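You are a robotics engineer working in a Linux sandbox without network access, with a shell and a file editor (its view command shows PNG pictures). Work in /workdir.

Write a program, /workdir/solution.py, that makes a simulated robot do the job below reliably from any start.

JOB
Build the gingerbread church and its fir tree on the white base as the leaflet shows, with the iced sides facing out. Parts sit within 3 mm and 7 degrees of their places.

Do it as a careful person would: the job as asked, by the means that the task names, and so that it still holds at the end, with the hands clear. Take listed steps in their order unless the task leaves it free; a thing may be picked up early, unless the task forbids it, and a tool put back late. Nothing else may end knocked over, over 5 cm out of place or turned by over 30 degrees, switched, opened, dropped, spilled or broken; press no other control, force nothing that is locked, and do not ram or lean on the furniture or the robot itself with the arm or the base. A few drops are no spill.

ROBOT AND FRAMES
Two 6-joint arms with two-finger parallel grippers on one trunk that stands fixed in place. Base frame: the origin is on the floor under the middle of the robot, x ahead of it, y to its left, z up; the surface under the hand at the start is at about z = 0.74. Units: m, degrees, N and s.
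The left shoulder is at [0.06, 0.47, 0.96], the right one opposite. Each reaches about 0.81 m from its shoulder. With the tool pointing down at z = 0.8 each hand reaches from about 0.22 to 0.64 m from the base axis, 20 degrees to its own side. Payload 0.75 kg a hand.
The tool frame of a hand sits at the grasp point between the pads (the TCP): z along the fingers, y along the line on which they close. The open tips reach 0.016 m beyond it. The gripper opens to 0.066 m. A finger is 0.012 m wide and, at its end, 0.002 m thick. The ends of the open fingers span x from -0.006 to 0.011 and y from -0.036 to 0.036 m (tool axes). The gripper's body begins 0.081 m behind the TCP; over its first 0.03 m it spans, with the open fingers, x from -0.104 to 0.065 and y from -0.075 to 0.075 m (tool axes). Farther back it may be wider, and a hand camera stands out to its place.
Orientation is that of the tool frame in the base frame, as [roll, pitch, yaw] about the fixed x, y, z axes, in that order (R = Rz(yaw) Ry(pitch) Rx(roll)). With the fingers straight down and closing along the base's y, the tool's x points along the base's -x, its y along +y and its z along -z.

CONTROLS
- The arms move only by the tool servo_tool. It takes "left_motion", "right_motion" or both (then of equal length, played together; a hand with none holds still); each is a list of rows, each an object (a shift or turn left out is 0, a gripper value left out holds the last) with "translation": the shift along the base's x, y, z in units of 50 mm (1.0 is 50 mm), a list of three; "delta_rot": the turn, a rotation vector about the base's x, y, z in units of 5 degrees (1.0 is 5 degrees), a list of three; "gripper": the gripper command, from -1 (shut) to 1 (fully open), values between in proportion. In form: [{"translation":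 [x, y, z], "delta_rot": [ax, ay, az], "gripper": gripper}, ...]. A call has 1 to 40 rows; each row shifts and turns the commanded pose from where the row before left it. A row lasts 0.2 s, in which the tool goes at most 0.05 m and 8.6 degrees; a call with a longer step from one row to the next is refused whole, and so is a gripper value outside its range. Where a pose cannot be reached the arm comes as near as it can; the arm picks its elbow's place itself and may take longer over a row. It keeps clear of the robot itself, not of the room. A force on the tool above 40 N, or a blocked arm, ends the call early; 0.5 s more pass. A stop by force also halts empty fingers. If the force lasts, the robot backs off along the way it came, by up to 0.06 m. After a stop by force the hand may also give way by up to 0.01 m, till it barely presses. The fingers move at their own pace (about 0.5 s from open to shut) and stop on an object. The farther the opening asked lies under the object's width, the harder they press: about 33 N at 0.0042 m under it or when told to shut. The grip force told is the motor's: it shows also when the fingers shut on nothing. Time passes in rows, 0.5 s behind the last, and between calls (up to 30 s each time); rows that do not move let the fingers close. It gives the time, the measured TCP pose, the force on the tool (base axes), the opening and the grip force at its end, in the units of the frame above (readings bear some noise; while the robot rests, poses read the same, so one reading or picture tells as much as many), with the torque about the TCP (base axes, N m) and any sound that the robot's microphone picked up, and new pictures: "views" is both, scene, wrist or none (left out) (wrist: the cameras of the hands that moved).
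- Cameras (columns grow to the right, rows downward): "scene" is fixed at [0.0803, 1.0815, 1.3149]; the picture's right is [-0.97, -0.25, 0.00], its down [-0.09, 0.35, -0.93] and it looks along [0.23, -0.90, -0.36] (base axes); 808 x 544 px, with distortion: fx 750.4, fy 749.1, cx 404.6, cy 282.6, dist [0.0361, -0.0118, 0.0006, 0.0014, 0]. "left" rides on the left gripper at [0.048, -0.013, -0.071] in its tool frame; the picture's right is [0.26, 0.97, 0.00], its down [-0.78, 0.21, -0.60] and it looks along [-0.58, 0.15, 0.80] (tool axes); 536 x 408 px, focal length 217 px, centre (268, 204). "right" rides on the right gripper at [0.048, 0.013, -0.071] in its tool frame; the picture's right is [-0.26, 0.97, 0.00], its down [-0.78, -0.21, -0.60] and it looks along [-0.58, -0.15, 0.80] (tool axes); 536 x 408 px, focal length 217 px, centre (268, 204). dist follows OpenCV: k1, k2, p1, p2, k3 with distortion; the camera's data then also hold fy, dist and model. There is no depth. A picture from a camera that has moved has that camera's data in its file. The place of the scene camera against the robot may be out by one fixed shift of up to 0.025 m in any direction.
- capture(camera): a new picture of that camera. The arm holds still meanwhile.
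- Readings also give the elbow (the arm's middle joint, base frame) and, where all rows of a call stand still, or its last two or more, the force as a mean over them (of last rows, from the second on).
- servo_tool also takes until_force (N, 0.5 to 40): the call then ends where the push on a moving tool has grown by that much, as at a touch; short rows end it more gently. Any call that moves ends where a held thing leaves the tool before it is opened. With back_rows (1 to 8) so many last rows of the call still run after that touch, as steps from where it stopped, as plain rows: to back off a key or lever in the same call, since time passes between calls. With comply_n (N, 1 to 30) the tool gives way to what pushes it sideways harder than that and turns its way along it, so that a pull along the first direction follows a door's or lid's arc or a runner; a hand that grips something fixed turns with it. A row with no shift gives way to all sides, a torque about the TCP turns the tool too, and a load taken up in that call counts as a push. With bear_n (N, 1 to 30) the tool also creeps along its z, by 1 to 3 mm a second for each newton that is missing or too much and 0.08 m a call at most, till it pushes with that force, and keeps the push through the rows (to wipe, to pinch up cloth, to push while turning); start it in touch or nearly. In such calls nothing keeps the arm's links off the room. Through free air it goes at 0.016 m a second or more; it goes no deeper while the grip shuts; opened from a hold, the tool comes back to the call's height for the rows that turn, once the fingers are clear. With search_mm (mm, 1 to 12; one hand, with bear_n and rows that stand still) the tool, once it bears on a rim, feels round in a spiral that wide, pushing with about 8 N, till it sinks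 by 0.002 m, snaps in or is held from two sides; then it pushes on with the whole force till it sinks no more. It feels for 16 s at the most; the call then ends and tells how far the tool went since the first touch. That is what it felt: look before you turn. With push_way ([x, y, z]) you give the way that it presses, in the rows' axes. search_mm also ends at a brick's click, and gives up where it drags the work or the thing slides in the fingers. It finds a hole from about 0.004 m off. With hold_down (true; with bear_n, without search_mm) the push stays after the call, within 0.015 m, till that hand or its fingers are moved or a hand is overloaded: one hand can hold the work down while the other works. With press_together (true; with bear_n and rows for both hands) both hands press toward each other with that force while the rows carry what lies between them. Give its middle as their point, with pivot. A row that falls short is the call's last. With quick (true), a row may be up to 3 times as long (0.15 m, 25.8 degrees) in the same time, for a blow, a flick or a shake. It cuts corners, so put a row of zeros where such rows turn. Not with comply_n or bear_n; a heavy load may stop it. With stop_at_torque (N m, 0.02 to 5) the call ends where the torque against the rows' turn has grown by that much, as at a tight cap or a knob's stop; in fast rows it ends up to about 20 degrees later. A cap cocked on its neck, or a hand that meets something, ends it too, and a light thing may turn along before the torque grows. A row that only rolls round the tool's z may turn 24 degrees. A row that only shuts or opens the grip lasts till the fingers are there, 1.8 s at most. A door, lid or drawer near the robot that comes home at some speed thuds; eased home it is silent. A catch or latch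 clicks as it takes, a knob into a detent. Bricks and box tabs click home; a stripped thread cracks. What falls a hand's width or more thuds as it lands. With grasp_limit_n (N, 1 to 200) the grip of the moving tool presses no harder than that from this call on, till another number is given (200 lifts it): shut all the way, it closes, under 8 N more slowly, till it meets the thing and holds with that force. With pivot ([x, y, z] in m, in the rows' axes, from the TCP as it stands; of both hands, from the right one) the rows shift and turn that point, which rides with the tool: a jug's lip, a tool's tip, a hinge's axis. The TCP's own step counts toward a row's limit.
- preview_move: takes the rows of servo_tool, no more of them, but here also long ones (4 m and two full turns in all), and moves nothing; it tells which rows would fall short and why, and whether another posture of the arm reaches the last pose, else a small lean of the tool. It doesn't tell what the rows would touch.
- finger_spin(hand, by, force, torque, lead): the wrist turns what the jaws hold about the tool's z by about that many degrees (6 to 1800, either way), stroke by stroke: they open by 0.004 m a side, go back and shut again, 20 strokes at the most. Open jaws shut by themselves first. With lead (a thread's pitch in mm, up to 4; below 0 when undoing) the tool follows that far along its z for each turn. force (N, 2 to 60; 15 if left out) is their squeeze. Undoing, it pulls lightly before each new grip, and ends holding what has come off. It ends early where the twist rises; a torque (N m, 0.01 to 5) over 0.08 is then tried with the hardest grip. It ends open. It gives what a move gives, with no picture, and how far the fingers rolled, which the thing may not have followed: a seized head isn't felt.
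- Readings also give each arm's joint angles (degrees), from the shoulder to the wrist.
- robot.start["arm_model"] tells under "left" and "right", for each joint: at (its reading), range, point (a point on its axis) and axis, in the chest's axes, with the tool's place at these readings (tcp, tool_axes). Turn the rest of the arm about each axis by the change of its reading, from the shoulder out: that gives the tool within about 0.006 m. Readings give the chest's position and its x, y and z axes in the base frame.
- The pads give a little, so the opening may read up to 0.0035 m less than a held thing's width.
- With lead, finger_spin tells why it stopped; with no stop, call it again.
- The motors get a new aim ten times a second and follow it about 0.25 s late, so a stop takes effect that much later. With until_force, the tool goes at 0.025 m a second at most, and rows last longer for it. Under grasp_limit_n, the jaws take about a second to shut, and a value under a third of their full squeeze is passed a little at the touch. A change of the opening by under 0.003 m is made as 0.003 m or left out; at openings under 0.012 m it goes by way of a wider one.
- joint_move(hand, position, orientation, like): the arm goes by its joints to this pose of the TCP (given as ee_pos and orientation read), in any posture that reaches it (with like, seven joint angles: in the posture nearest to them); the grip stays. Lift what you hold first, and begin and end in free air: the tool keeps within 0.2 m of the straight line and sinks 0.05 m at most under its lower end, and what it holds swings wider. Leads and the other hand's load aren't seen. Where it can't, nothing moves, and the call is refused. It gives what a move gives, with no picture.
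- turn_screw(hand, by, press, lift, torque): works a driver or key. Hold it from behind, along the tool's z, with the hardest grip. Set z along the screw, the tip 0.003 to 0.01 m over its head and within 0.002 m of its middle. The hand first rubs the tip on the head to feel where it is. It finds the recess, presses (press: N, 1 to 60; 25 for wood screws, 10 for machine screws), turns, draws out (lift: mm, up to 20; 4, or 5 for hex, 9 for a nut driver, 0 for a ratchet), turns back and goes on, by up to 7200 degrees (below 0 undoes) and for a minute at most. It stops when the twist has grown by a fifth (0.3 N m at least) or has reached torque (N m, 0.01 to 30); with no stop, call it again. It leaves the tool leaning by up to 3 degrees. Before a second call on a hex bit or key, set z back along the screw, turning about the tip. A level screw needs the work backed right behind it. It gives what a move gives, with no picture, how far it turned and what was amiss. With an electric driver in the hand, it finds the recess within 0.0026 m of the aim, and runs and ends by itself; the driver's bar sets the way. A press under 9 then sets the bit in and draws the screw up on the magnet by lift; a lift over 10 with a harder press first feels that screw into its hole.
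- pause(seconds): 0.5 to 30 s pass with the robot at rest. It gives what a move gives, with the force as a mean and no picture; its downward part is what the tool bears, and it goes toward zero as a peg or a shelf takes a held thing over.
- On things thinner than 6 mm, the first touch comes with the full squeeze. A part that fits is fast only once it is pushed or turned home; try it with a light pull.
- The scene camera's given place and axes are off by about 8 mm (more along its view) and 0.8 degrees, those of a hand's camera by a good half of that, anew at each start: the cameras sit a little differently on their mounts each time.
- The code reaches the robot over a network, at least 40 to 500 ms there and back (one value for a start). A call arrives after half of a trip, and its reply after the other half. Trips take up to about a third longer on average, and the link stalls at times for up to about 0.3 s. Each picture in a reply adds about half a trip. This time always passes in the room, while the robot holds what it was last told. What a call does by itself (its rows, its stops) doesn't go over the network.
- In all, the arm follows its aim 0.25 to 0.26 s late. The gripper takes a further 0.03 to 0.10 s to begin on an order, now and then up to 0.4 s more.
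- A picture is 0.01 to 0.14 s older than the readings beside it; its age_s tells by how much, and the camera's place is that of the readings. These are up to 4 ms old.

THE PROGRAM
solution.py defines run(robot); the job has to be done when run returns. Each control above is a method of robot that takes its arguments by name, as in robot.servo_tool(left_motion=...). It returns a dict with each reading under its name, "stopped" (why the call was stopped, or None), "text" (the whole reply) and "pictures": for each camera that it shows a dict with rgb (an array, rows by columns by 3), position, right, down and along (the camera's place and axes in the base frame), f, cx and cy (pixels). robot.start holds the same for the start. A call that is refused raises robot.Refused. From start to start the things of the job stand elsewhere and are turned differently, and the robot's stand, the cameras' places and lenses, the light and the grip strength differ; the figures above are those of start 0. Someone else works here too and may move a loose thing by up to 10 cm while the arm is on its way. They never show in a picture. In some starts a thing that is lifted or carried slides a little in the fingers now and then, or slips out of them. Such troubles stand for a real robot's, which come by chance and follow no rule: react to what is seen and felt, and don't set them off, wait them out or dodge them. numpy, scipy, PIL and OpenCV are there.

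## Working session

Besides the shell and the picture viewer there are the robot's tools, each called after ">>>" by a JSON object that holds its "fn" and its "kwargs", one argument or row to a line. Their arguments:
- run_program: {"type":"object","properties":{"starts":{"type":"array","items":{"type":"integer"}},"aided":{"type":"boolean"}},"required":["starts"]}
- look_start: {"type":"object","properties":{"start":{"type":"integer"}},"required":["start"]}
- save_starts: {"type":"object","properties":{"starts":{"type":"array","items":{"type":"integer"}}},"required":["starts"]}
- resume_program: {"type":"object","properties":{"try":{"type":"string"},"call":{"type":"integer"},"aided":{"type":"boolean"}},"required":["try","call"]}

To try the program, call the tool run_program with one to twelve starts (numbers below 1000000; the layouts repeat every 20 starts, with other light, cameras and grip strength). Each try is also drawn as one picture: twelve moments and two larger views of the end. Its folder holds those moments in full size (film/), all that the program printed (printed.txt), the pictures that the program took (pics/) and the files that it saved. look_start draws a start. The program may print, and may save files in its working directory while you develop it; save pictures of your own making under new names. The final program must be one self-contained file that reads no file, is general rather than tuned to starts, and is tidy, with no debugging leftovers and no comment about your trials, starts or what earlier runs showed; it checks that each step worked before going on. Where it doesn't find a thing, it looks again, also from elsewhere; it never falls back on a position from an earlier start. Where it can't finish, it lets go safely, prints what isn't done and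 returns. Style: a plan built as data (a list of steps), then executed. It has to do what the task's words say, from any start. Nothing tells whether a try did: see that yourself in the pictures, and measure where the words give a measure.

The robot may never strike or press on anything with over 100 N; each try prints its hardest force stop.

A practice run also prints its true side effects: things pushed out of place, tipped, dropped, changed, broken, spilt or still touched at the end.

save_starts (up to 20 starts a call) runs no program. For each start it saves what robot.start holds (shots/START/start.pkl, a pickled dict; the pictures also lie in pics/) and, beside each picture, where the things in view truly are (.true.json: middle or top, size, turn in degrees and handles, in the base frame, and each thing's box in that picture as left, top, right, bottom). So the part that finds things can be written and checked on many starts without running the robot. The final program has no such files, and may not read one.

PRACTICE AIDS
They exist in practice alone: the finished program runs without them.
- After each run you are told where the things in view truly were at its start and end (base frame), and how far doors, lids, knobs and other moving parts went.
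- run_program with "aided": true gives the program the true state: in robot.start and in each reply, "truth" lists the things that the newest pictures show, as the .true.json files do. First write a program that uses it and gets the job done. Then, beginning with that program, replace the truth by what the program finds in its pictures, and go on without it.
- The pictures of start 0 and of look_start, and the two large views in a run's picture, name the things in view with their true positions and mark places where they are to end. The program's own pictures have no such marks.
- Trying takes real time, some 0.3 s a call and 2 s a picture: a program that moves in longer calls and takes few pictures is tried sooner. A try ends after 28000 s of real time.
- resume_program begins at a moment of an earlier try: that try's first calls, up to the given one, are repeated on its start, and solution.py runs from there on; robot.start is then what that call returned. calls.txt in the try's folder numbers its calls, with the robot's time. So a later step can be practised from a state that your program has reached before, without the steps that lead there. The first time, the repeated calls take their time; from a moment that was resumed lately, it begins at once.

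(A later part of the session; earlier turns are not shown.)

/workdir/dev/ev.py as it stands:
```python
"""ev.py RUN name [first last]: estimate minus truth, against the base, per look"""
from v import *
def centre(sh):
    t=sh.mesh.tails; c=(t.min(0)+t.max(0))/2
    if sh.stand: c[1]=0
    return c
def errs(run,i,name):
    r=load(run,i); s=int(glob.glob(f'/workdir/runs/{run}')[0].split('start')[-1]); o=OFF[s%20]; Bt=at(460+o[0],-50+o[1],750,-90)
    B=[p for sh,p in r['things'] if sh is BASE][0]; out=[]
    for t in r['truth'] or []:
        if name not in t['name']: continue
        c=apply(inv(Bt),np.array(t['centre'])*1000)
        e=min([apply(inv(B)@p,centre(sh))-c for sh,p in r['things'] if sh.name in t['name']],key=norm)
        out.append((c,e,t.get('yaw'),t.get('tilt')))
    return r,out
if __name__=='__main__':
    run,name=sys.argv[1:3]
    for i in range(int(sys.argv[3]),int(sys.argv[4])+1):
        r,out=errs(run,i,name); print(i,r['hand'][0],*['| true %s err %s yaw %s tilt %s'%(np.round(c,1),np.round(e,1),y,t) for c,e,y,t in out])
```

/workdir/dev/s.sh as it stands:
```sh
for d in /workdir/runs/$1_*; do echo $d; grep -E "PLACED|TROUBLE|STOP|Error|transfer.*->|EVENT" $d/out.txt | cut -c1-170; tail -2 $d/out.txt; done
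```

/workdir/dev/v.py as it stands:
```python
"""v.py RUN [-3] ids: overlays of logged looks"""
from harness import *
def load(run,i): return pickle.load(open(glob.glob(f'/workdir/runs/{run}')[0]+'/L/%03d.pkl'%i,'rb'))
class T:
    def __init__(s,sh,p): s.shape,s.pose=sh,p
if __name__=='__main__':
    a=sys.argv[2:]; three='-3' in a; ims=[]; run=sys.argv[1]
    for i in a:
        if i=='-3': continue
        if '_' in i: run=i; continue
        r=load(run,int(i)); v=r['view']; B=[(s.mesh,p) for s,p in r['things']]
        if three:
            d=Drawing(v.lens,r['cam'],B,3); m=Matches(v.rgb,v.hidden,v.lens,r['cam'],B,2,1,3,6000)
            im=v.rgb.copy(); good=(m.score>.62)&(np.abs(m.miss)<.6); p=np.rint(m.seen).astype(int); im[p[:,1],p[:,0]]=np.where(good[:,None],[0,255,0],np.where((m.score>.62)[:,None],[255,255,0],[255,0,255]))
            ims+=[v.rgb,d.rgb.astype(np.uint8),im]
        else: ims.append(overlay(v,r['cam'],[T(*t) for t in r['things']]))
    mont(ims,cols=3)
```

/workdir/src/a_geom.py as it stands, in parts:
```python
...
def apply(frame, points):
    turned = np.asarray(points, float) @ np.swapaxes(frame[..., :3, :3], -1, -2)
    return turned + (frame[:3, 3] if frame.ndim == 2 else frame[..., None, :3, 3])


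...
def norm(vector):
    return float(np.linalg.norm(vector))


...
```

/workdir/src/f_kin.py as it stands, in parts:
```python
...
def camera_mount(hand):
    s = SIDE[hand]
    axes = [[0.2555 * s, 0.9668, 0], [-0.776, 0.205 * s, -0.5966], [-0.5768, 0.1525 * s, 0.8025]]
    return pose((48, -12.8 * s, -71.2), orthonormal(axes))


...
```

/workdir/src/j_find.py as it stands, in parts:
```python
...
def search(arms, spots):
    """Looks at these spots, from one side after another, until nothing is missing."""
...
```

```bash
cd /workdir && bash dev/s.sh 020
```

```text
/workdir/runs/020_start25
18 EVENT drop gable wall [ 546.7 -306.9  867.6]
18 TROUBLE the gable wall was dropped
24 TROUBLE the gable wall cannot be brought to its place by either arm
30 TROUBLE the gable wall is nowhere to be seen
30 EVENT skip 0
31 TROUBLE the right hand cannot reach there
31 transfer 7.1 gable wall right [ 0.  0. 78.] t40 -> right [ 0.  0. 78.] t0 at [ 584. -216.  748.]
38 EVENT drop gable wall [ 582.6 -215.3  777.9]
38 TROUBLE the gable wall was dropped
59 PLACED gable wall [0.03 0.22 -0.31 | 0.36 -0.84 0.32] 0.80 0.97
66 EVENT drop long wall [ 528.2 -201.8  904.2]
66 TROUBLE the long wall was dropped
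70 transfer 8.3 long wall right [ 0.  0. 52.] t0 -> right [ 0.  0. 52.] t30 at [ 494. -231.  748.]
104 PLACED long wall [-0.08 0.79 -0.21 | 0.61 -0.17 0.22] 0.51 0.67
105 TROUBLE the long wall is not where it was
107 transfer 7.4 long wall right [-49.  -4.  41.] t90 -> left [10.  0. 55.] t30 at [306.  34. 942.]
114 EVENT drop long wall [ 531.  -279.4  877.2]
114 TROUBLE the long wall was dropped
116 STOP True None time: 496.0
122 TROUBLE the long wall is nowhere to be seen
122 EVENT skip 3
128 EVENT drop narrow tower wall [485.4 343.6 926. ]
128 TROUBLE the narrow tower wall was dropped
132 TROUBLE the narrow tower wall cannot be brought to its place by either arm
134 TROUBLE the narrow tower wall cannot be brought to its place by either arm
136 TROUBLE the narrow tower wall cannot be brought to its place by either arm
136 EVENT skip 4
136 TROUBLE the narrow tower wall cannot be brought to its place by either arm
138 TROUBLE the narrow tower wall cannot be brought to its place by either arm
140 TROUBLE the narrow tower wall cannot be brought to its place by either arm
142 TROUBLE the narrow tower wall cannot be brought to its place by either arm
142 EVENT skip 5
148 EVENT drop wide tower wall [456.  395.9 860.8]
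148 TROUBLE the wide tower wall was dropped
152 transfer 12.3 wide tower wall left [ 0.  5. 30.] t90 -> right [ -7.   0. 118.] t70 at [248.  75. 932.]
165 transfer 5.8 wide tower wall right [ -6.  -0. 117.] t70 -> left [ 15.   0. 116.] t40 at [297.  15. 891.]
200 PLACED wide tower wall [0.92 0.31 -0.29 | 0.21 -0.14 0.38] 0.82 0.45
208 EVENT drop wide tower wall [520.1 142.2 799.3]
208 TROUBLE the wide tower wall was dropped
212 transfer 8.1 wide tower wall left [-0. -5. 30.] t90 -> right [  0.   0. 108.] t40 at [295.  57. 915.]
241 PLACED wide tower wall [0.67 -0.05 -0.65 | 0.16 -0.30 0.11] 0.77 0.36
248 EVENT drop roof [385.1  56.5 877.3]
248 TROUBLE the roof was dropped
253 transfer 7.1 roof left [ 0.  0. 18.] t10 -> right [ 0.  0. 18.] t50 at [332.  91. 747.]
291 PLACED roof [-0.16 1.75 1.71 | 0.15 -0.05 -0.08] 2.43 0.18
291 TROUBLE the roof is not where it was
298 TROUBLE the roof is nowhere to be seen
298 EVENT skip 8
305 EVENT drop roof [441.3 -81.8 879.5]
305 TROUBLE the roof was dropped
330 PLACED roof [0.43 1.98 1.71 | 0.10 -0.08 -0.07] 2.63 0.15
330 TROUBLE the roof is not where it was
350 PLACED roof [0.02 -1.45 1.38 | 0.21 -0.07 -0.23] 2.03 0.31
350 TROUBLE the roof is not where it was
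375 PLACED roof [0.28 -1.08 1.74 | -0.04 -0.04 -0.10] 2.06 0.11
375 TROUBLE the roof is not where it was
375 EVENT skip 9
384 EVENT drop peppermint stick [ 366.6 -300.6  804.6]
384 TROUBLE the peppermint stick was dropped
403 TROUBLE the peppermint stick was not between the fingers
409 TROUBLE the peppermint stick cannot be brought to its place by either arm
411 TROUBLE the peppermint stick cannot be brought to its place by either arm
411 EVENT skip 10
411 transfer 6.1 tower lid right [ 0.  0. 12.] t0 -> left [ 0.  0. 12.] t30 at [307. -18. 747.]
417 EVENT drop tower lid [ 396.6 -180.   788.7]
417 TROUBLE the tower lid was dropped
421 transfer 7.0 tower lid right [ 0.  0. 12.] t30 -> left [ 0.  0. 12.] t30 at [320. -27. 747.]
456 PLACED tower lid [0.85 4.35 0.48 | 0.31 -0.20 -0.21] 4.42 0.42
462 EVENT drop fir tree foot [386.1 238.8 788.3]
462 TROUBLE the fir tree foot was dropped
487 PLACED fir tree foot [-0.09 0.71 0.15 | 0.52 -0.26 0.06] 0.54 0.58
495 EVENT drop spire foot [487.7 154.5 837.6]
495 TROUBLE the spire foot was dropped
499 TROUBLE the spire foot cannot be brought to its place by either arm
501 TROUBLE the spire foot cannot be brought to its place by either arm
503 TROUBLE the spire foot cannot be brought to its place by either arm
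503 EVENT skip 13
508 EVENT drop fir tree top [444.3 221.7 823.5]
508 TROUBLE the fir tree top was dropped
530 PLACED fir tree top [0.64 0.50 -0.23 | -0.06 -0.58 0.39] 0.64 0.70
530 TROUBLE the spire top cannot be brought to its place by either arm
532 TROUBLE the spire top cannot be brought to its place by either arm
534 TROUBLE the spire top cannot be brought to its place by either arm
536 TROUBLE the spire top cannot be brought to its place by either arm
536 EVENT skip 15
536 TROUBLE the spire top cannot be brought to its place by either arm
536 EVENT skip 15
/workdir/runs/020_start40
17 EVENT drop gable wall [ 516.8 -196.2  875.2]
17 TROUBLE the gable wall was dropped
25 TROUBLE the gable wall is nowhere to be seen
25 EVENT skip 0
33 EVENT drop gable wall [ 494.6 -228.3  789.6]
33 TROUBLE the gable wall was dropped
37 TROUBLE the gable wall cannot be brought to its place by either arm
39 TROUBLE the gable wall cannot be brought to its place by either arm
41 TROUBLE the gable wall cannot be brought to its place by either arm
41 EVENT skip 1
47 EVENT drop long wall [ 413.1 -227.6  810.2]
47 TROUBLE the long wall was dropped
51 transfer 10.7 long wall right [-49.  -5.  41.] t90 -> left [25.  0. 55.] t50 at [249.   6. 932.]
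132 PLACED long wall [-0.57 -0.14 -0.12 | 0.02 -0.15 0.15] 0.68 0.21
138 EVENT drop long wall [ 459.5 -358.8  797.3]
138 TROUBLE the long wall was dropped
166 PLACED long wall [-0.38 -0.24 -0.32 | -0.47 -0.05 -0.28] 0.52 0.55
174 EVENT drop narrow tower wall [495.2 198.5 939.8]
174 TROUBLE the narrow tower wall was dropped
199 PLACED narrow tower wall [-0.68 0.17 -0.10 | -0.00 0.03 -0.48] 0.68 0.48
200 TROUBLE the narrow tower wall is not where it was
209 EVENT drop narrow tower wall [487.1  99.  785.9]
209 TROUBLE the narrow tower wall was dropped
213 transfer 6.7 narrow tower wall left [ 0.  5. 30.] t75 -> right [  0.   0. 108.] t30 at [361.  11. 921.]
231 STOP True stopped in row 4 (left hand): the held thing left the tool; the commanded pose is now the measured one time: 718.4
231 TROUBLE the left arm was stopped
348 TROUBLE the narrow tower wall does not go into its place
348 EVENT skip 5
364 EVENT drop wide tower wall [332.  391.8 937.2]
364 TROUBLE the wide tower wall was dropped
385 TROUBLE the wide tower wall was not between the fingers
392 TROUBLE the wide tower wall is nowhere to be seen
392 EVENT skip 6
393 TROUBLE the wide tower wall is not where it was
400 TROUBLE the wide tower wall is not where it was
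406 TROUBLE the wide tower wall is nowhere to be seen
406 EVENT skip 7
412 EVENT drop roof [ 386.6 -110.3  891.7]
412 TROUBLE the roof was dropped
438 PLACED roof [0.92 1.28 1.07 | 0.17 0.06 -0.05] 1.88 0.19
438 TROUBLE the roof is not where it was
443 transfer 5.2 roof right [ 0.  0. 18.] t10 -> right [ 0.  0. 18.] t40 at [ 282. -109.  751.]
472 PLACED roof [0.40 -0.42 1.93 | 0.06 0.13 -0.09] 2.03 0.17
472 TROUBLE the roof is not where it was
479 TROUBLE the roof is nowhere to be seen
479 EVENT skip 8
484 STOP False stopped in row 7 (right hand): the held thing left the tool; the commanded pose is now the measured one time: 1619.0
484 TROUBLE the roof slipped out of the fingers
496 EVENT drop roof [314.  -14.8 855.7]
496 TROUBLE the roof was dropped
517 PLACED roof [-0.26 1.20 0.89 | 0.34 0.24 -0.30] 1.45 0.51
517 TROUBLE the roof is not where it was
538 PLACED roof [0.17 -1.20 1.66 | -0.16 -0.01 -0.04] 2.04 0.17
538 TROUBLE the roof is not where it was
538 EVENT skip 9
543 EVENT drop peppermint stick [ 372.2 -208.5  917.5]
543 TROUBLE the peppermint stick was dropped
551 TROUBLE the peppermint stick is nowhere to be seen
551 EVENT skip 10
558 EVENT drop tower lid [ 399.8 -229.   953.7]
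558 TROUBLE the tower lid was dropped
564 TROUBLE the tower lid cannot be brought to its place by either arm
566 TROUBLE the tower lid cannot be brought to its place by either arm
568 TROUBLE the tower lid cannot be brought to its place by either arm
568 EVENT skip 11
575 EVENT drop fir tree foot [330.2 224.5 835.6]
575 TROUBLE the fir tree foot was dropped
582 STOP False stopped in row 8 (left hand): the force on the tool passed its limit at 40 N (the readings are from after the stop); the commanded pose is now the measured
582 TROUBLE the left arm was stopped
584 TROUBLE the fir tree foot is not where it was
606 PLACED fir tree foot [-2.07 -1.89 0.64 | -1.52 -1.06 0.77] 2.90 2.00
606 transfer 6.2 spire foot left [-10.   0.  44.] t30 -> right [11.  0. 44.] t50 at [302.  21. 946.]
611 EVENT drop spire foot [405.4 123.7 815.5]
611 TROUBLE the spire foot was dropped
619 transfer 5.5 spire foot left [-11.   0.  44.] t50 -> right [10.  0. 44.] t30 at [315.  -4. 944.]
647 PLACED spire foot [0.66 1.13 -0.28 | 0.13 -0.26 -0.11] 1.22 0.31
647 TROUBLE the spire foot is not where it was
654 TROUBLE the spire foot is nowhere to be seen
654 EVENT skip 13
655 TROUBLE the fir tree top is not where it was
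661 TROUBLE the fir tree top is nowhere to be seen
661 EVENT skip 14
    anchor = next(thing for thing in things if thing.shape is step.anchor)
StopIteration
```

```bash
cd /workdir/dev && cat > slides.py <<'EOF'
"""large jumps taken by the fit on held parts"""
import sys,re,glob
for run in sys.argv[1:]:
  for d in sorted(glob.glob(f'/workdir/runs/{run}*')):
    print(d); held=False
    for l in open(d+'/out.txt'):
        if ' shut ' in l: held=True
        if 'PLACED' in l or 'TROUBLE' in l: held=False
        m=re.findall(r'TAKEN \[(\S+) (\S+) (\S+) \|',l)
        if held and m and sum(float(x)**2 for x in m[-1])>16: print('  ',l.strip()[:190])
EOF
python slides.py 019_start22 020; awk '$1>=479 && $1<=486' ../runs/020_start40/out.txt | grep -E '^[0-9]' | cut -c1-200; grep -A22 '^484 STOP' ../runs/020_start40/out.txt | head -8
```

```text
/workdir/runs/019_start22
   213 #95 l t630/1290 roof 3192 0.81 36426 0.99 | 0.80 0.06 0.81 TAKEN [1.02 0.01 4.88 | 1.01 -0.17 0.75] 0.80 0.80
   239 #106 r t705/1405 peppermint stick 500 0.72 4160 0.93 | 0.88 0.57 0.72 TAKEN [-1.51 0.25 -3.82 | 0.33 0.49 0.04]
   245 #110 r t734/1453 tower lid 1356 0.48 22053 0.99 | 0.75 0.00 0.48 TAKEN [0.81 0.05 5.11 | -0.48 -2.54 -0.01] 0.47 0.47
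   260 #116 l t777/1523 tower lid 1204 0.50 21464 1.00 | 0.91 0.00 0.24 0.24 0.50 TAKEN [-0.28 -0.04 4.63 | 1.01 -0.82 0.14]
/workdir/runs/020_start25
   167 #102 l t746/1425 wide tower wall 275 0.94 3350 1.00 | 0.83 0.62 0.38 0.94 TAKEN [-18.48 0.28 7.32 | -0.93 2.71 -0.58]
   178 #105 r t779/1491 wide tower wall 438 0.84 16364 1.00 | 0.72 0.03 0.79 TAKEN [-2.31 0.14 10.70 | 3.15 0.53 2.79] 0.84 TAKEN [1.15 0.39 14.02 | 1.08 1.03 1.09] 0.84
   473 #237 l t1636/3131 fir tree foot 468 0.58 3871 0.98 | 0.66 0.10 0.58 TAKEN [2.86 0.42 -9.33 | 1.23 2.06 -0.49] 0.57 0.54
/workdir/runs/020_start40
   102 #49 l t376/774 long wall 775 0.65 6215 0.99 | 0.69 0.44 0.42 0.65 TAKEN [3.64 -0.64 -3.53 | -0.16 0.16 -0.33]
   103 #50 r t379/783 long wall 313 0.87 9695 1.00 | 0.61 0.40 0.87 TAKEN [-3.36 -0.12 2.17 | -0.06 0.43 -0.01] 0.88
   165 #69 r t516/1084 long wall 456 0.67 4157 0.96 | 0.87 0.45 0.43 0.67 TAKEN [5.32 3.96 4.55 | 3.94 0.93 0.04]
   166 #70 l t520/1090 long wall 840 0.85 4513 0.88 | 0.86 0.37 0.85 TAKEN [-1.29 -8.54 -0.10 | -8.00 -1.55 -0.41] 0.85
   221 #96 l t695/1416 narrow tower wall 348 0.64 29146 1.00 | 0.77 0.00 0.40 TAKEN [-0.28 0.71 -9.63 | -4.95 6.49 -5.72] 0.55 TAKEN [0.73 0.26 -11.32 | -5.05 6.92 -6.19] 0.64 TAKEN [12.36 -0.1
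   222 #97 r t700/1428 narrow tower wall 147 0.85 997 1.00 | 0.86 0.02 0.37 TAKEN [-2.31 -0.04 0.54 | -4.18 0.91 -1.73] 0.78 TAKEN [-10.27 -0.18 11.04 | -3.05 5.17 0.31] 0.85 TAKEN [-10.72 -0.1
   223 #98 r t704/1438 narrow tower wall 285 0.64 2874 0.99 | 0.83 0.26 0.64 TAKEN [0.85 0.04 4.21 | -0.14 2.55 0.08] 0.41
479 #199 r t1580/3263 narrow tower wall 351 0.74 1882 0.99 | 0.69
479 seen roof [ 537.4 -189.7  770.6] [-0.1 -0.2 -1. ] -262 0.04 -265 0.04 -536 0.01 -536 0.01
479 seen roof [487.4 -97.4 751.1] [-0. -0.  1.] -125 0.01 -125 0.01
479 seen roof [487.3 -94.7 751.1] [-0. -0.  1.] -129 0.00 -130 0.01
479 seen roof [ 222.4 -127.5  751.2] [-0.  0.  1.] -767 0.00 -772 0.00
479 seen roof [484.9 -97.3 751.1] [-0. -0.  1.] -132 0.00 -116 0.01
479 seen roof [ 222.4 -129.9  751.2] [-0.  0.  1.] -775 0.00 -775 0.00
479 seen roof [490.  -75.  751.1] [-0. -0.  1.] -78 0.00 -78 0.00
479 seen roof [ 477.5 -117.5  751.2] [-0.  0.  1.] -145 0.00 -149 0.00
479 seen roof [ 222.6 -149.9  751.3] [-0.  0.  1.] -801 0.00 -824 0.00
479 seen roof [ 222.4 -124.9  751.2] [-0.  0.  1.] -764 0.00 -754 0.00
479 seen roof [489.8 -97.4 751.1] [-0. -0.  1.] -121 0.01 -117 0.01
479 seen roof [ 222.2 -300.   751.7] [-0.  0.  1.] -355 0.00 -373 0.00
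479 seen roof [ 222.5 -170.1  751.3] [-0.  0.  1.] -918 0.00 -929 0.00
479 seen roof [ 222.4 -129.9  751.2] [-0.  0.  1.] -775 0.00 -775 0.00
479 seen roof [ 222.5 -305.2  751.7] [-0.  0.  1.] -340 0.00 -349 0.00
479 seen roof [ 222.4 -297.7  751.7] [-0.  0.  1.] -339 0.00 -364 0.00
479 seen roof [595.  -60.2 751. ] [-0.  0.  1.] -1431 0.00 -1435 0.00
479 seen roof [ 492.4 -547.4  752.4] [-0.  0.  1.] -339 0.00 -342 0.00
479 seen roof [492.5 -54.9 751. ] [-0. -0.  1.] -53 0.02 -52 0.03
479 seen roof [ 222.5 -247.5  751.6] [-0.  0.  1.] -569 0.00 -570 0.00
479 seen roof [ 480.  -137.5  751.2] [-0. -0.  1.] -268 0.00 -299 0.00
479 seen roof [ 222.7 -244.9  751.6] [-0.  0.  1.] -589 0.00 -583 0.00
479 seen roof [ 594.9 -397.2  752. ] [-0.  0.  1.] -1443 0.00 -1449 0.00
479 seen roof [ 182.6 -165.6  751.3] [-0. -0.  1.] -694 0.00 -703 0.00
479 TROUBLE the roof is nowhere to be seen
479 EVENT skip 8
479 STEP 9 roof
479 transfer 0.7 roof right [ 0.  0. 18.] t10
480 #200 r t1609/3315 roof 3528 0.87 22576 1.00 | 0.63
481 #201 r t1612/3320 roof 4307 0.72 34545 0.99 | 0.33 0.26 0.30 0.72 0.73 0.03
481 grasp [-1.75 -1.40 0.76 | -0.05 0.09 0.43]
483 shut 3.00 18.70 14.00
484 STOP False stopped in row 7 (right hand): the held thing left the tool; the commanded pose is now the measured one time: 1619.0
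484 TROUBLE the roof slipped out of the fingers
486 #202 r t1623/3339 roof 3876 0.01 31066 0.44 | 0.12 0.08 0.04
484 STOP False stopped in row 7 (right hand): the held thing left the tool; the commanded pose is now the measured one time: 1619.0
left_ee_pos: [0.2516, 0.4691, 1.038]
left_orientation: [-179.8, 0.9, 177.4]
left_wrist_force: [1.6, 0.7, 0.0]
left_ft_torque: [0.01, -0.04, -0.01]
left_grip_width: 0.0657
left_grip_force: 0.0
left_joint angles: [0.1, -32.6, 0.0, 123.9, 0.2, 87.8, -2.5]
```

```bash
cd /workdir/dev && cat > slides2.py <<'EOF'
"""true slides between own looks in one grip"""
from ev import *
import re
for run in sys.argv[1:]:
  for d in sorted(glob.glob(f'/workdir/runs/{run}*')):
    run=d.split('/')[-1]; s=int(d.split('start')[-1]); o=OFF[s%20]; Bt=at(460+o[0],-50+o[1],750,-90); print(run); held=None; prev=None; n=0
    for l in open(d+'/out.txt'):
        if ' shut ' in l: held=prev['hand']; sq=l.split()[-1]; n+=1; first=True; last=None
        if 'PLACED' in l or 'TROUBLE' in l or ' hover ' in l or ' line ' in l: held=None
        m=re.search(r'#(\d+) (.) ',l)
        if not m: continue
        r=prev=load(run,int(m[1]))
        if held!=r['hand']: continue
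        sh,p=r['things'][r['focus']]; B=[q for t,q in r['things'] if t is BASE][0]
        c=[apply(B@inv(Bt),np.array(t['centre'])*1000) for t in r['truth'] or [] if sh.name in t['name']]
        if not c: continue
        c=min(c,key=lambda x:norm(x-apply(p,centre(sh)))); tool=r['cam']@inv(camera_mount(held)); loc=apply(inv(tool),c)
        dlt=loc-(apply(inv(tool)@p,centre(sh)) if last is None else last); 
        if norm(dlt)>3.5: print('  ',m[1],sh.name,sq,'first' if last is None else '',np.round(dlt,1),'world',np.round(tool[:3,:3]@dlt,1))
        last=loc
    print('  grips',n)
EOF
python slides2.py 018 019 020
```

```text
018_start1
   61 wide tower wall 23.60 first [ 0.4 -0.6 -3.6] world [ 0.5 -1.   3.5]
  grips 19
018_start12
   25 gable wall 17.50 first [13.6 -0.7  2.2] world [  0.7  -7.1 -11.8]
   36 long wall 17.90  [-0.8 -0.2  6.6] world [ 4.3  2.1 -4.6]
   56 narrow tower wall 17.20  [ 0.  -0.3  5.9] world [ 0.1 -0.3 -5.9]
   71 wide tower wall 16.70  [0.  0.2 4.2] world [ 0.2 -0.8 -4.1]
  grips 11
019_start22
   46 narrow tower wall 25.50 first [ 1.6 -0.6 -3.2] world [ 0.6 -1.   3.4]
   95 roof 9.00  [ 1.2 -0.4  5.3] world [ 2.9  0.5 -4.5]
   110 tower lid 8.60  [0.2 0.2 4.7] world [-0.1  0.8 -4.6]
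   116 tower lid 9.80  [ 0.4 -0.1  4. ] world [ 1.1  0.1 -3.8]
   137 fir tree top 5.20 first [ 0.9  0.1 -3.5] world [0.  0.3 3.6]
  grips 19
019_start32
   93 roof 12.10  [-1.5 -1.5  3.7] world [-0.6 -0.3 -4.1]
   162 fir tree top 2.90 first [-3.5  0.2 -6.1] world [-5.8 -2.2  3.3]
   168 fir tree top 3.00 first [-19.8  -0.   -4.5] world [-10.6   7.6  15.5]
  grips 26
020_start25
   104 wide tower wall 9.00 first [ 3.8  1.3 13.9] world [  1.3  -5.9 -13.2]
   217 tower lid 9.10  [0.8 0.2 3.7] world [ 1.2 -0.2 -3.6]
  grips 37
020_start40
   73 narrow tower wall 24.90 first [4.7 0.9 2.5] world [-0.9 -5.3  0.1]
   79 narrow tower wall 23.80 first [-2.4  1.9  2.9] world [ 1.9 -3.7 -0.6]
   89 narrow tower wall 19.30 first [-154.4  -95.2   55.5] world [ -66.7 -176.5  -19.4]
   95 narrow tower wall 32.60 first [ 61.6 -99.1 -36. ] world [  13.4 -119.4   22.1]
   96 narrow tower wall 32.60  [-248.3   50.6  113.5] world [  99.    19.  -258.8]
   182 roof 13.70  [ 3.5  2.  -1.3] world [-0.3 -4.2  0.7]
   188 roof 14.60  [-2.7 -2.2  1. ] world [ 3.4 -0.6 -1.2]
   214 roof 13.40  [ 3.7 -1.1  2.6] world [ 4.4 -1.2  0.9]
   224 roof 13.50  [ 5.2  2.3 -0.5] world [ 4.5 -3.6  0.7]
   267 fir tree foot 23.50 first [-69.9  13.1 -24.1] world [ 12.6 -61.8 -40.8]
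   268 fir tree foot 23.50  [ -31.  -200.7   -6. ] world [-26.4 199.9 -24.4]
   270 fir tree foot 23.50  [12.  -1.7 -8.5] world [ 0.6  1.6 14.7]
   286 spire foot 24.80 first [56.9 10.4 92.5] world [  -9.4 -106.5  -21.8]
   287 spire foot 24.80  [-301.4   54.7 -132.3] world [ 181.6  215.7 -178.4]
   290 spire foot 25.70 first [  28.5 -398.9   30.4] world [ 31.7 397.7 -41.4]
   292 spire foot 25.70  [-7.9  0.4 -6.5] world [-7.5 -0.3  6.9]
  grips 33
```

```bash
cd /workdir/dev && sed -e 's/if norm(dlt)>3.5: print.*/if last is not None: print("%s%s/%s:%.1f"%(sh.name[:4],m[1],sq[:-3],(tool[:3,:3]@dlt)[2]),end="  ")/' slides2.py > slides3.py && python slides3.py 015 018 019 020_start25
```

```text
sed: -e expression #1, char 62: unknown option to 's'
```

```bash
cd /workdir/dev && sed -e 's#if norm(dlt)>3.5: print.*#if last is not None: print("%s%s/%s:%.1f"%(sh.name[:4]+sh.name[-2:],m[1],sq[:-3],(tool[:3,:3]@dlt)[2]),end="  ")#' slides2.py > slides3.py && python slides3.py 015 018 019 020_start25
```

```text
015_start13Traceback (most recent call last):
  File "/workdir/dev/slides3.py", line 14, in <module>
    sh,p=r['things'][r['focus']]; B=[q for t,q in r['things'] if t is BASE][0]
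                     ~^^^^^^^^^
KeyError: 'focus'
```

```bash
cd /workdir/dev && python slides3.py 018 019 020_start25
```

```text
018_start1
gablll15/23:0.6  gablll22/23:0.7  longll29/23:-1.1  longll31/23:0.8  longll38/22:0.1  longll40/22:-0.2  narrll48/22:-0.3  narrll55/23:0.4  widell62/23:-0.3  widell69/23:-0.1  roofof76/13:-0.9  roofof84/12:-0.2  roofof86/12:0.8  roofof92/15:0.4  roofof94/15:-0.5  peppck99/16:-0.4  peppck101/16:-0.0  toweid108/12:1.2  toweid114/12:0.0  fir ot121/24:0.5  spirot128/24:0.0  fir op136/4:0.0  spirop143/24:-0.7    grips 19
018_start12
gablll16/17:-0.4  gablll26/17:-0.6  longll36/17:-4.6  longll41/17:0.2  longll48/16:-0.2  longll50/16:0.3  narrll56/17:-5.9  narrll64/16:-0.3  widell71/16:-4.1  widell78/17:-0.2    grips 11
019_start22
gablll16/25:0.4  gablll23/26:-0.1  longll30/26:-1.1  longll32/26:0.9  longll38/27:-0.1  longll40/27:0.7  narrll47/25:0.3  narrll54/25:-0.1  widell61/23:-0.1  widell68/26:-0.3  roofof75/10:0.4  roofof81/12:-0.0  roofof83/12:0.8  roofof95/9:-4.5  roofof97/9:0.3  peppck102/5:-0.0  peppck104/5:-0.1  toweid110/8:-4.6  toweid116/9:-3.8  fir ot123/25:0.7  spirot131/27:-0.1  fir op138/5:-0.1  spirop145/14:-0.8    grips 19
019_start32
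gablll16/24:-0.4  gablll27/25:0.2  longll37/24:-0.9  longll42/25:0.4  longll50/24:0.1  longll52/24:0.1  narrll58/26:-0.3  narrll65/25:0.5  widell73/25:0.6  widell80/25:-0.3  roofof87/11:0.3  roofof93/12:-4.1  roofof95/12:0.2  roofof101/9:-0.9  roofof103/9:-0.1  peppck111/4:0.4  peppck113/4:-0.5  toweid119/11:2.6  toweid125/12:1.3  fir ot133/24:-0.2  spirot140/27:0.0  fir op153/6:-0.4    grips 26
020_start25
gablll37/25:0.3  longll50/24:0.1  longll56/25:-0.7  longll58/25:0.7  widell98/11:-0.3  widell106/9:0.5  widell119/13:-0.0  roofof135/8:-0.0  roofof141/8:0.6  roofof143/8:0.3  roofof163/9:-0.3  roofof165/9:-0.1  roofof175/11:-0.4  roofof177/11:0.7  roofof186/9:-0.4  roofof188/9:-0.5  toweid217/9:-3.6  toweid224/9:-1.0  fir ot238/24:-1.2  fir ot240/24:0.1  fir op262/5:-0.5    grips 37
```

```bash
cd /workdir/dev && cat > lg.sh <<'EOF'
awk -v a=$2 -v b=$3 '$1>=a && $1<=b' /workdir/runs/$1/out.txt | grep -E '^[0-9]' | cut -c1-${4:-170}
EOF
for r in "020_start25 18 24" "020_start25 128 132" "020_start25 384 409" "020_start25 495 499" "020_start40 17 22" "020_start40 33 37" "020_start40 543 547" "020_start40 558 564"; do echo == $r; bash lg.sh $r 130 | awk '/ seen /{if(++n[$1]>1)next}1' | grep -v -E "TROUBLE|EVENT"; done
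```

```text
== 020_start25 18 24
20 #16 r t89/157 gable wall 686 0.03 7782 0.45 | 0.48 0.44
21 #17 r t92/161 long wall 695 0.53 2940 0.97 | 0.46 0.29
22 #18 r t95/166 gable wall 1427 0.08 7625 0.75 | 0.47 0.45
22 seen gable wall [ 521.2 -331.5  758.2] [ 0.2 -1.   0.1] 451 0.54 83 0.45 -288 0.00 -837 0.01
23 #19 r t118/209 long wall 436 0.79 3376 1.00 | 0.69
24 #20 r t121/213 long wall 370 0.76 2786 1.00 | 0.60
24 seen gable wall [ 521.  -331.4  759. ] [ 0.2 -1.   0.1] 721 0.56 120 0.45 -395 0.00 -1219 0.01
== 020_start25 128 132
130 #76 l t611/1174 narrow tower wall 332 0.01 4912 0.23 | 0.73
131 #77 l t613/1177 spire top 241 0.60 908 0.98 | 0.77
132 #78 l t615/1181 wide tower wall 511 0.65 2467 1.00 | 0.49 0.45
132 seen narrow tower wall [485.2 350.1 764.1] [-0.1  1.  -0.1] 290 0.87 -323 0.17 -482 0.11 147 0.57
== 020_start25 384 409
386 #196 r t1366/2622 peppermint stick 580 0.02 7534 0.87 | 0.33 0.30 0.27
387 #197 r t1369/2627 tower lid 444 0.76 2796 0.99 | 0.51 0.48
388 #198 r t1372/2631 tower lid 519 0.84 4092 0.99 | 0.60
388 seen peppermint stick [290.6 -18.2 816.5] [ 0.7 -0.5  0.4] 93 0.67 92 0.67 92 0.67 92 0.67
388 transfer 2.9 peppermint stick right [0. 0. 3.] t40
389 #199 r t1382/2649 peppermint stick 409 0.00 4563 1.00 | 0.43 0.39 0.00 0.00 0.00 0.02
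390 #200 r t1386/2657 peppermint stick 441 0.48 6554 1.00 | 0.46 0.42 0.00 0.00 0.48 TAKEN [-11.16 -9.61 -0.48 | -4.50 -1.90 6.22]
390 grasp [9.66 9.98 0.64 | 3.78 1.98 -5.99]
394 shut 1.70 9.20 0.00
396 shut 1.95 8.40 0.00
398 shut 2.25 8.60 0.00
400 shut 2.59 7.20 0.10
402 shut 2.97 6.40 0.00
404 #201 r t1408/2683 peppermint stick 334 0.00 4141 1.00 | 0.26 0.22 0.17
405 #202 r t1411/2688 roof 0 0.00 0 0.00 | 0.63
407 #203 l t1422/2702 wide tower wall 678 0.84 3232 0.99 | 0.45 0.42
407 seen peppermint stick [275.6 -26.5 816.7] [ 0.7 -0.6  0.4] -56 0.18 -87 0.14
408 #204 r t1432/2721 roof 521 0.01 2211 0.72 | 0.63
409 #205 l t1434/2724 wide tower wall 683 0.85 3231 0.99 | 0.45 0.43
409 seen peppermint stick [257.7 -31.3 751.2] [-0.   0.6  0.8] 198 0.76 197 0.75 197 0.75 197 0.75
== 020_start25 495 499
497 #246 l t1696/3258 spire foot 842 0.01 5941 0.30 | 0.54 0.50
498 #247 l t1699/3262 tower lid 842 0.52 8029 0.98 | 0.56
499 #248 l t1702/3266 spire top 300 0.81 1191 0.99 | 0.74
499 seen spire foot [490.5 183.3 751. ] [ 0.  1. -0.] 289 0.74 283 0.73 -236 0.02 -236 0.02
== 020_start40 17 22
19 #15 r t86/155 gable wall 759 0.01 7723 0.68 | 0.72
20 #16 r t89/158 gable wall 1086 0.01 5506 0.64 | 0.57
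21 #17 r t91/162 gable wall 316 0.09 1753 0.73 | 0.84
21 seen gable wall [ 511.5 -308.   846.5] [-0.4  0.5 -0.8] -47 0.22 -476 0.01 -529 0.00 -190 0.02
22 #18 r t110/197 gable wall 341 0.00 1945 0.61 | 0.71
== 020_start40 33 37
35 #25 r t206/429 gable wall 1053 0.01 7672 0.49 | 0.52 0.48
36 #26 r t209/433 long wall 468 0.77 3014 1.00 | 0.79
37 #27 r t210/436 long wall 467 0.78 3024 1.00 | 0.78
37 seen gable wall [ 500.  -241.7  771.1] [ 0.2  1.  -0. ] 500 0.82 -602 0.15 -907 0.00 -306 0.01
== 020_start40 543 547
545 #233 r t1847/3782 peppermint stick 404 0.27 6591 0.99 | 0.24 0.21 0.17
546 #234 r t1850/3788 narrow tower wall 568 0.20 2734 0.84 | 0.47 0.44
547 #235 r t1853/3794 roof 2376 0.03 13741 0.68 | 0.21 0.17 0.12
547 seen peppermint stick [577.  -27.7 791.2] [ 0.4 -0.9 -0. ] -83 0.17 38 0.45 38 0.45 38 0.45
== 020_start40 558 564
560 #244 r t1960/4001 tower lid 1205 0.02 19837 0.53 | 0.44 0.41
561 #245 r t1963/4006 narrow tower wall 96 0.39 575 0.97 | 0.56
562 #246 r t1966/4011 narrow tower wall 389 0.64 3475 1.00 | 0.33 0.29 0.25
562 seen tower lid [ 416.8 -255.3  747.9] [ 0.3 -0.2  0.9] -80 0.27 34 0.39 -247 0.00 -247 0.00
563 #247 r t1981/4036 narrow tower wall 600 0.28 2439 0.92 | 0.59
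564 #248 r t1983/4040 narrow tower wall 305 0.74 2501 1.00 | 0.50 0.46
564 seen tower lid [ 419.5 -255.8  760. ] [0.  0.5 0.9] 839 0.86 839 0.86 -477 0.02 -477 0.02
```

```bash
cd /workdir/dev && python v.py 020_start25 18 78 197 199 248 020_start40 16 17 26 234 235 247 248
```

```text
(no output)
```

View /tmp/m.png

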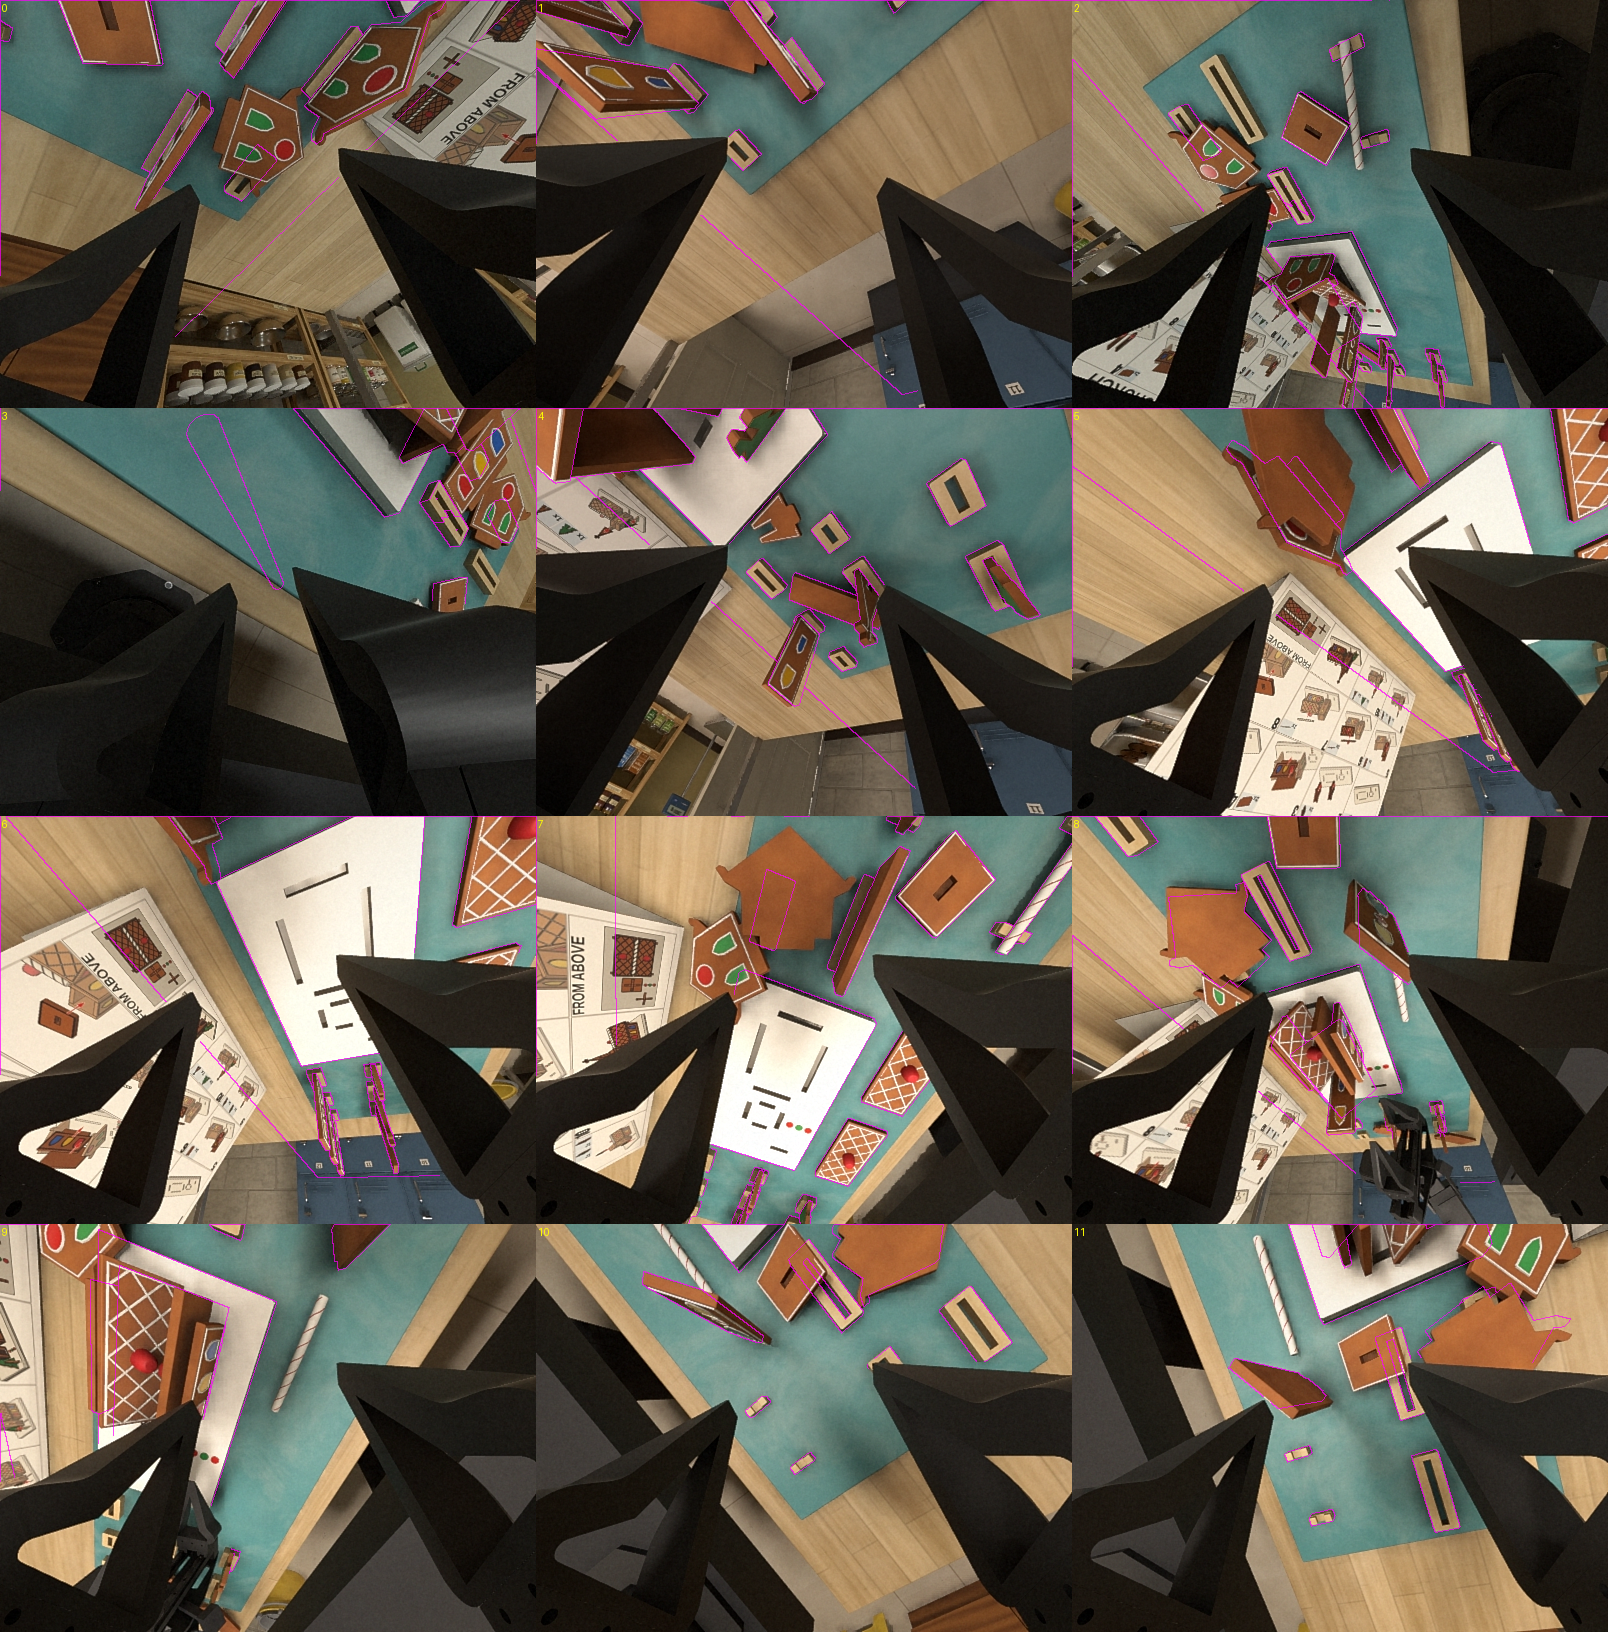

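```bash
cd /workdir/dev && bash lg.sh 020_start40 51 132 150 | grep -v hover | awk '/ peck /{l=$0;next}{if(l)print l;l="";print}' | head -60; python ev.py 020_start40 "long wall" 38 52 | cut -c1-220
```

```text
51 #37 r t266/536 roof 1205 0.99 6441 1.00 | 0.81
51 seen long wall [ 406.8 -238.1  768.7] [-0.1 -1.   0.1] 1133 0.81 66 0.46 62 0.44 -389 0.20
51 transfer 10.7 long wall right [-49.  -5.  41.] t90 -> left [25.  0. 55.] t50 at [249.   6. 932.]
52 #38 r t275/554 long wall 1451 0.74 13099 0.98 | 0.82 0.74 0.76
53 #39 r t279/560 long wall 1903 0.61 18198 0.98 | 0.72 0.61 0.57
53 grasp [-1.71 0.04 3.43 | -0.14 0.16 0.06]
55 shut 6 55.00 20.60
56 #40 r t286/572 long wall 1694 0.56 17888 0.97 | 0.82 0.56 0.57
57 #41 r t293/591 long wall 1546 0.60 14793 0.97 | 0.79 0.60 0.65 0.66
58 #42 l t299/605 long wall 545 0.53 3586 0.99 | 0.84 0.53 0.51 0.55
59 #43 l t304/616 long wall 992 0.44 6649 0.97 | 0.85 0.44 0.42 0.41
59 grasp [-1.33 -1.41 2.73 | -0.15 -0.01 -0.05]
63 shut 3.00 6.80 24.10
67 transfer 5.4 long wall left [25. -0. 55.] t50
68 #44 l t325/661 long wall 848 0.48 6046 0.99 | 0.69 0.48 0.54 0.46
71 #45 r t336/683 long wall 448 0.89 13600 1.00 | 0.62
72 #46 l t340/693 long wall 826 0.53 6030 0.99 | 0.70 0.53 0.54 0.27
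72 above [0.77 -0.73 19.02 | 0.63 -0.12 0.27]
82 peck 1 [-0.1 -0.1] [0.13 -1.16 10.82 | -0.20 0.14 0.07] 5.49 [-11.2  10.    4.3] 23.80
83 #47 r t354/723 long wall 321 0.82 10055 1.00 | 0.63
83 seen [0.32 -1.17 11.27 | -0.04 0.33 -0.18]
90 peck 2 [0.1 0.2] [-0.81 -0.41 6.46 | -0.56 0.17 -0.17] -0.94 [ 1.5 -0.5  3. ] 24.50
91 #48 r t363/745 long wall 312 0.86 9320 1.00 | 0.63
91 seen [-0.53 -0.56 6.01 | -0.48 0.39 -0.18]
101 peck 4 [0.  0.3] [-0.79 -1.02 8.51 | 0.02 0.25 0.21] 2.67 [-16.2  14.1   4.9] 24.20
102 #49 l t376/774 long wall 775 0.65 6215 0.99 | 0.69 0.44 0.42 0.65 TAKEN [3.64 -0.64 -3.53 | -0.16 0.16 -0.33]
103 #50 r t379/783 long wall 313 0.87 9695 1.00 | 0.61 0.40 0.87 TAKEN [-3.36 -0.12 2.17 | -0.06 0.43 -0.01] 0.88
104 #51 l t382/792 long wall 727 0.56 5876 1.00 | 0.69 0.56 0.51 0.41
104 seen [-0.32 -0.65 7.44 | 0.31 -0.15 -0.19]
108 peck 5 [ 0.3 -0.5] [-1.42 -1.15 5.61 | -0.29 0.20 0.18] -0.04 [-15.8  14.9   6.2] 24.80
109 #52 r t389/813 long wall 302 0.84 9227 1.00 | 0.61
109 seen [-0.91 -0.77 5.71 | -0.09 0.35 -0.06]
116 peck 7 [ 0.3 -0.5] [-1.55 -2.76 12.37 | -0.43 0.16 0.13] 4.90 [-14.1  10.9   4.2] 24.30
117 #53 r t399/840 long wall 400 0.78 9940 1.00 | 0.59 0.78 0.85
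117 seen [-0.66 -2.91 12.26 | -0.66 0.09 0.08]
128 peck 8 [0.6 0.1] [-0.18 -0.10 0.31 | 0.04 -0.05 -0.17] -4.31 [-6.9  6.   2.8] 24.40
129 #54 r t413/875 long wall 310 0.89 8363 1.00 | 0.65
129 seen [-0.02 -0.24 0.18 | -0.08 -0.11 -0.04]
132 #55 l t418/887 long wall 724 0.73 3968 1.00 | 0.74 0.73 0.72 0.70
132 PLACED long wall [-0.57 -0.14 -0.12 | 0.02 -0.15 0.15] 0.68 0.21
132 STEP 3 long wall
132 transfer 0.2 long wall right [ 0.  0. 52.] t0
38 r | true [168. -24.  21.] err [ 0.5 -0.4 -0.2] yaw -53.0 tilt 88 | true [375. -20.  35.] err [ 0.4 -0.1 -0.1] yaw -90.0 tilt 0
39 r | true [168. -24.  21.] err [ 0.5 -0.5  0.1] yaw -53.0 tilt 88 | true [375. -20.  35.] err [ 0.4 -0.1 -0.1] yaw -90.0 tilt 0
40 r | true [168. -24.  49.] err [0.5 0.4 0.8] yaw -52.0 tilt 87 | true [375. -20.  35.] err [ 0.4 -0.1 -0.1] yaw -90.0 tilt 0
41 r | true [ -41. -235.  202.] err [0.1 0.4 0.3] yaw 56.0 tilt 50 | true [375. -20.  35.] err [ 0.4 -0.1 -0.1] yaw -90.0 tilt 0
42 l | true [ -42. -235.  202.] err [ 0.4  0.9 -0.2] yaw 56.0 tilt 51 | true [375. -20.  35.] err [ 0.4 -0.1 -0.1] yaw -90.0 tilt 0
43 l | true [ -42. -235.  202.] err [-0.3  1.1 -0.4] yaw 56.0 tilt 51 | true [375. -20.  35.] err [ 0.4 -0.1 -0.1] yaw -90.0 tilt 0
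44 l | true [ 55.  41. 122.] err [ 0.1  0.6 -1.8] yaw 115.0 tilt 1 | true [375. -20.  35.] err [ 0.4 -0.1 -0.1] yaw -90.0 tilt 0
45 r | true [59. 41. 71.] err [-0.1  0.5  0.1] yaw 115.0 tilt 0 | true [375. -20.  35.] err [ 0.4 -0.1 -0.1] yaw -90.0 tilt 0
46 l | true [57. 42. 61.] err [ 0.3  0.1 -1. ] yaw 90.0 tilt 0 | true [375. -20.  35.] err [ 0.4 -0.1 -0.1] yaw -90.0 tilt 0
47 r | true [58. 42. 52.] err [-0.5  0.1  0.3] yaw 90.0 tilt 0 | true [375. -20.  35.] err [ 0.4 -0.2 -0.1] yaw -90.0 tilt 0
48 r | true [59. 41. 47.] err [-0.7  0.3  0. ] yaw 90.0 tilt 1 | true [375. -20.  35.] err [ 0.4 -0.2 -0.1] yaw -90.0 tilt 0
49 l | true [59. 42. 49.] err [-0.7  0.   3.9] yaw 90.0 tilt 0 | true [375. -20.  35.] err [ 0.2 -0.4 -0. ] yaw -90.0 tilt 0
50 r | true [59. 42. 49.] err [-0.8 -0.   0.2] yaw 90.0 tilt 0 | true [375. -20.  35.] err [ 0.2 -0.4 -0. ] yaw -90.0 tilt 0
51 l | true [59. 42. 49.] err [-0.6 -0.2 -0.6] yaw 90.0 tilt 0 | true [375. -20.  35.] err [ 0.2 -0.4 -0. ] yaw -90.0 tilt 0
52 r | true [60. 42. 47.] err [-1.3 -0.3 -0.3] yaw 90.0 tilt 0 | true [375. -20.  35.] err [-0.2 -1.4 -0. ] yaw -90.0 tilt 0
```

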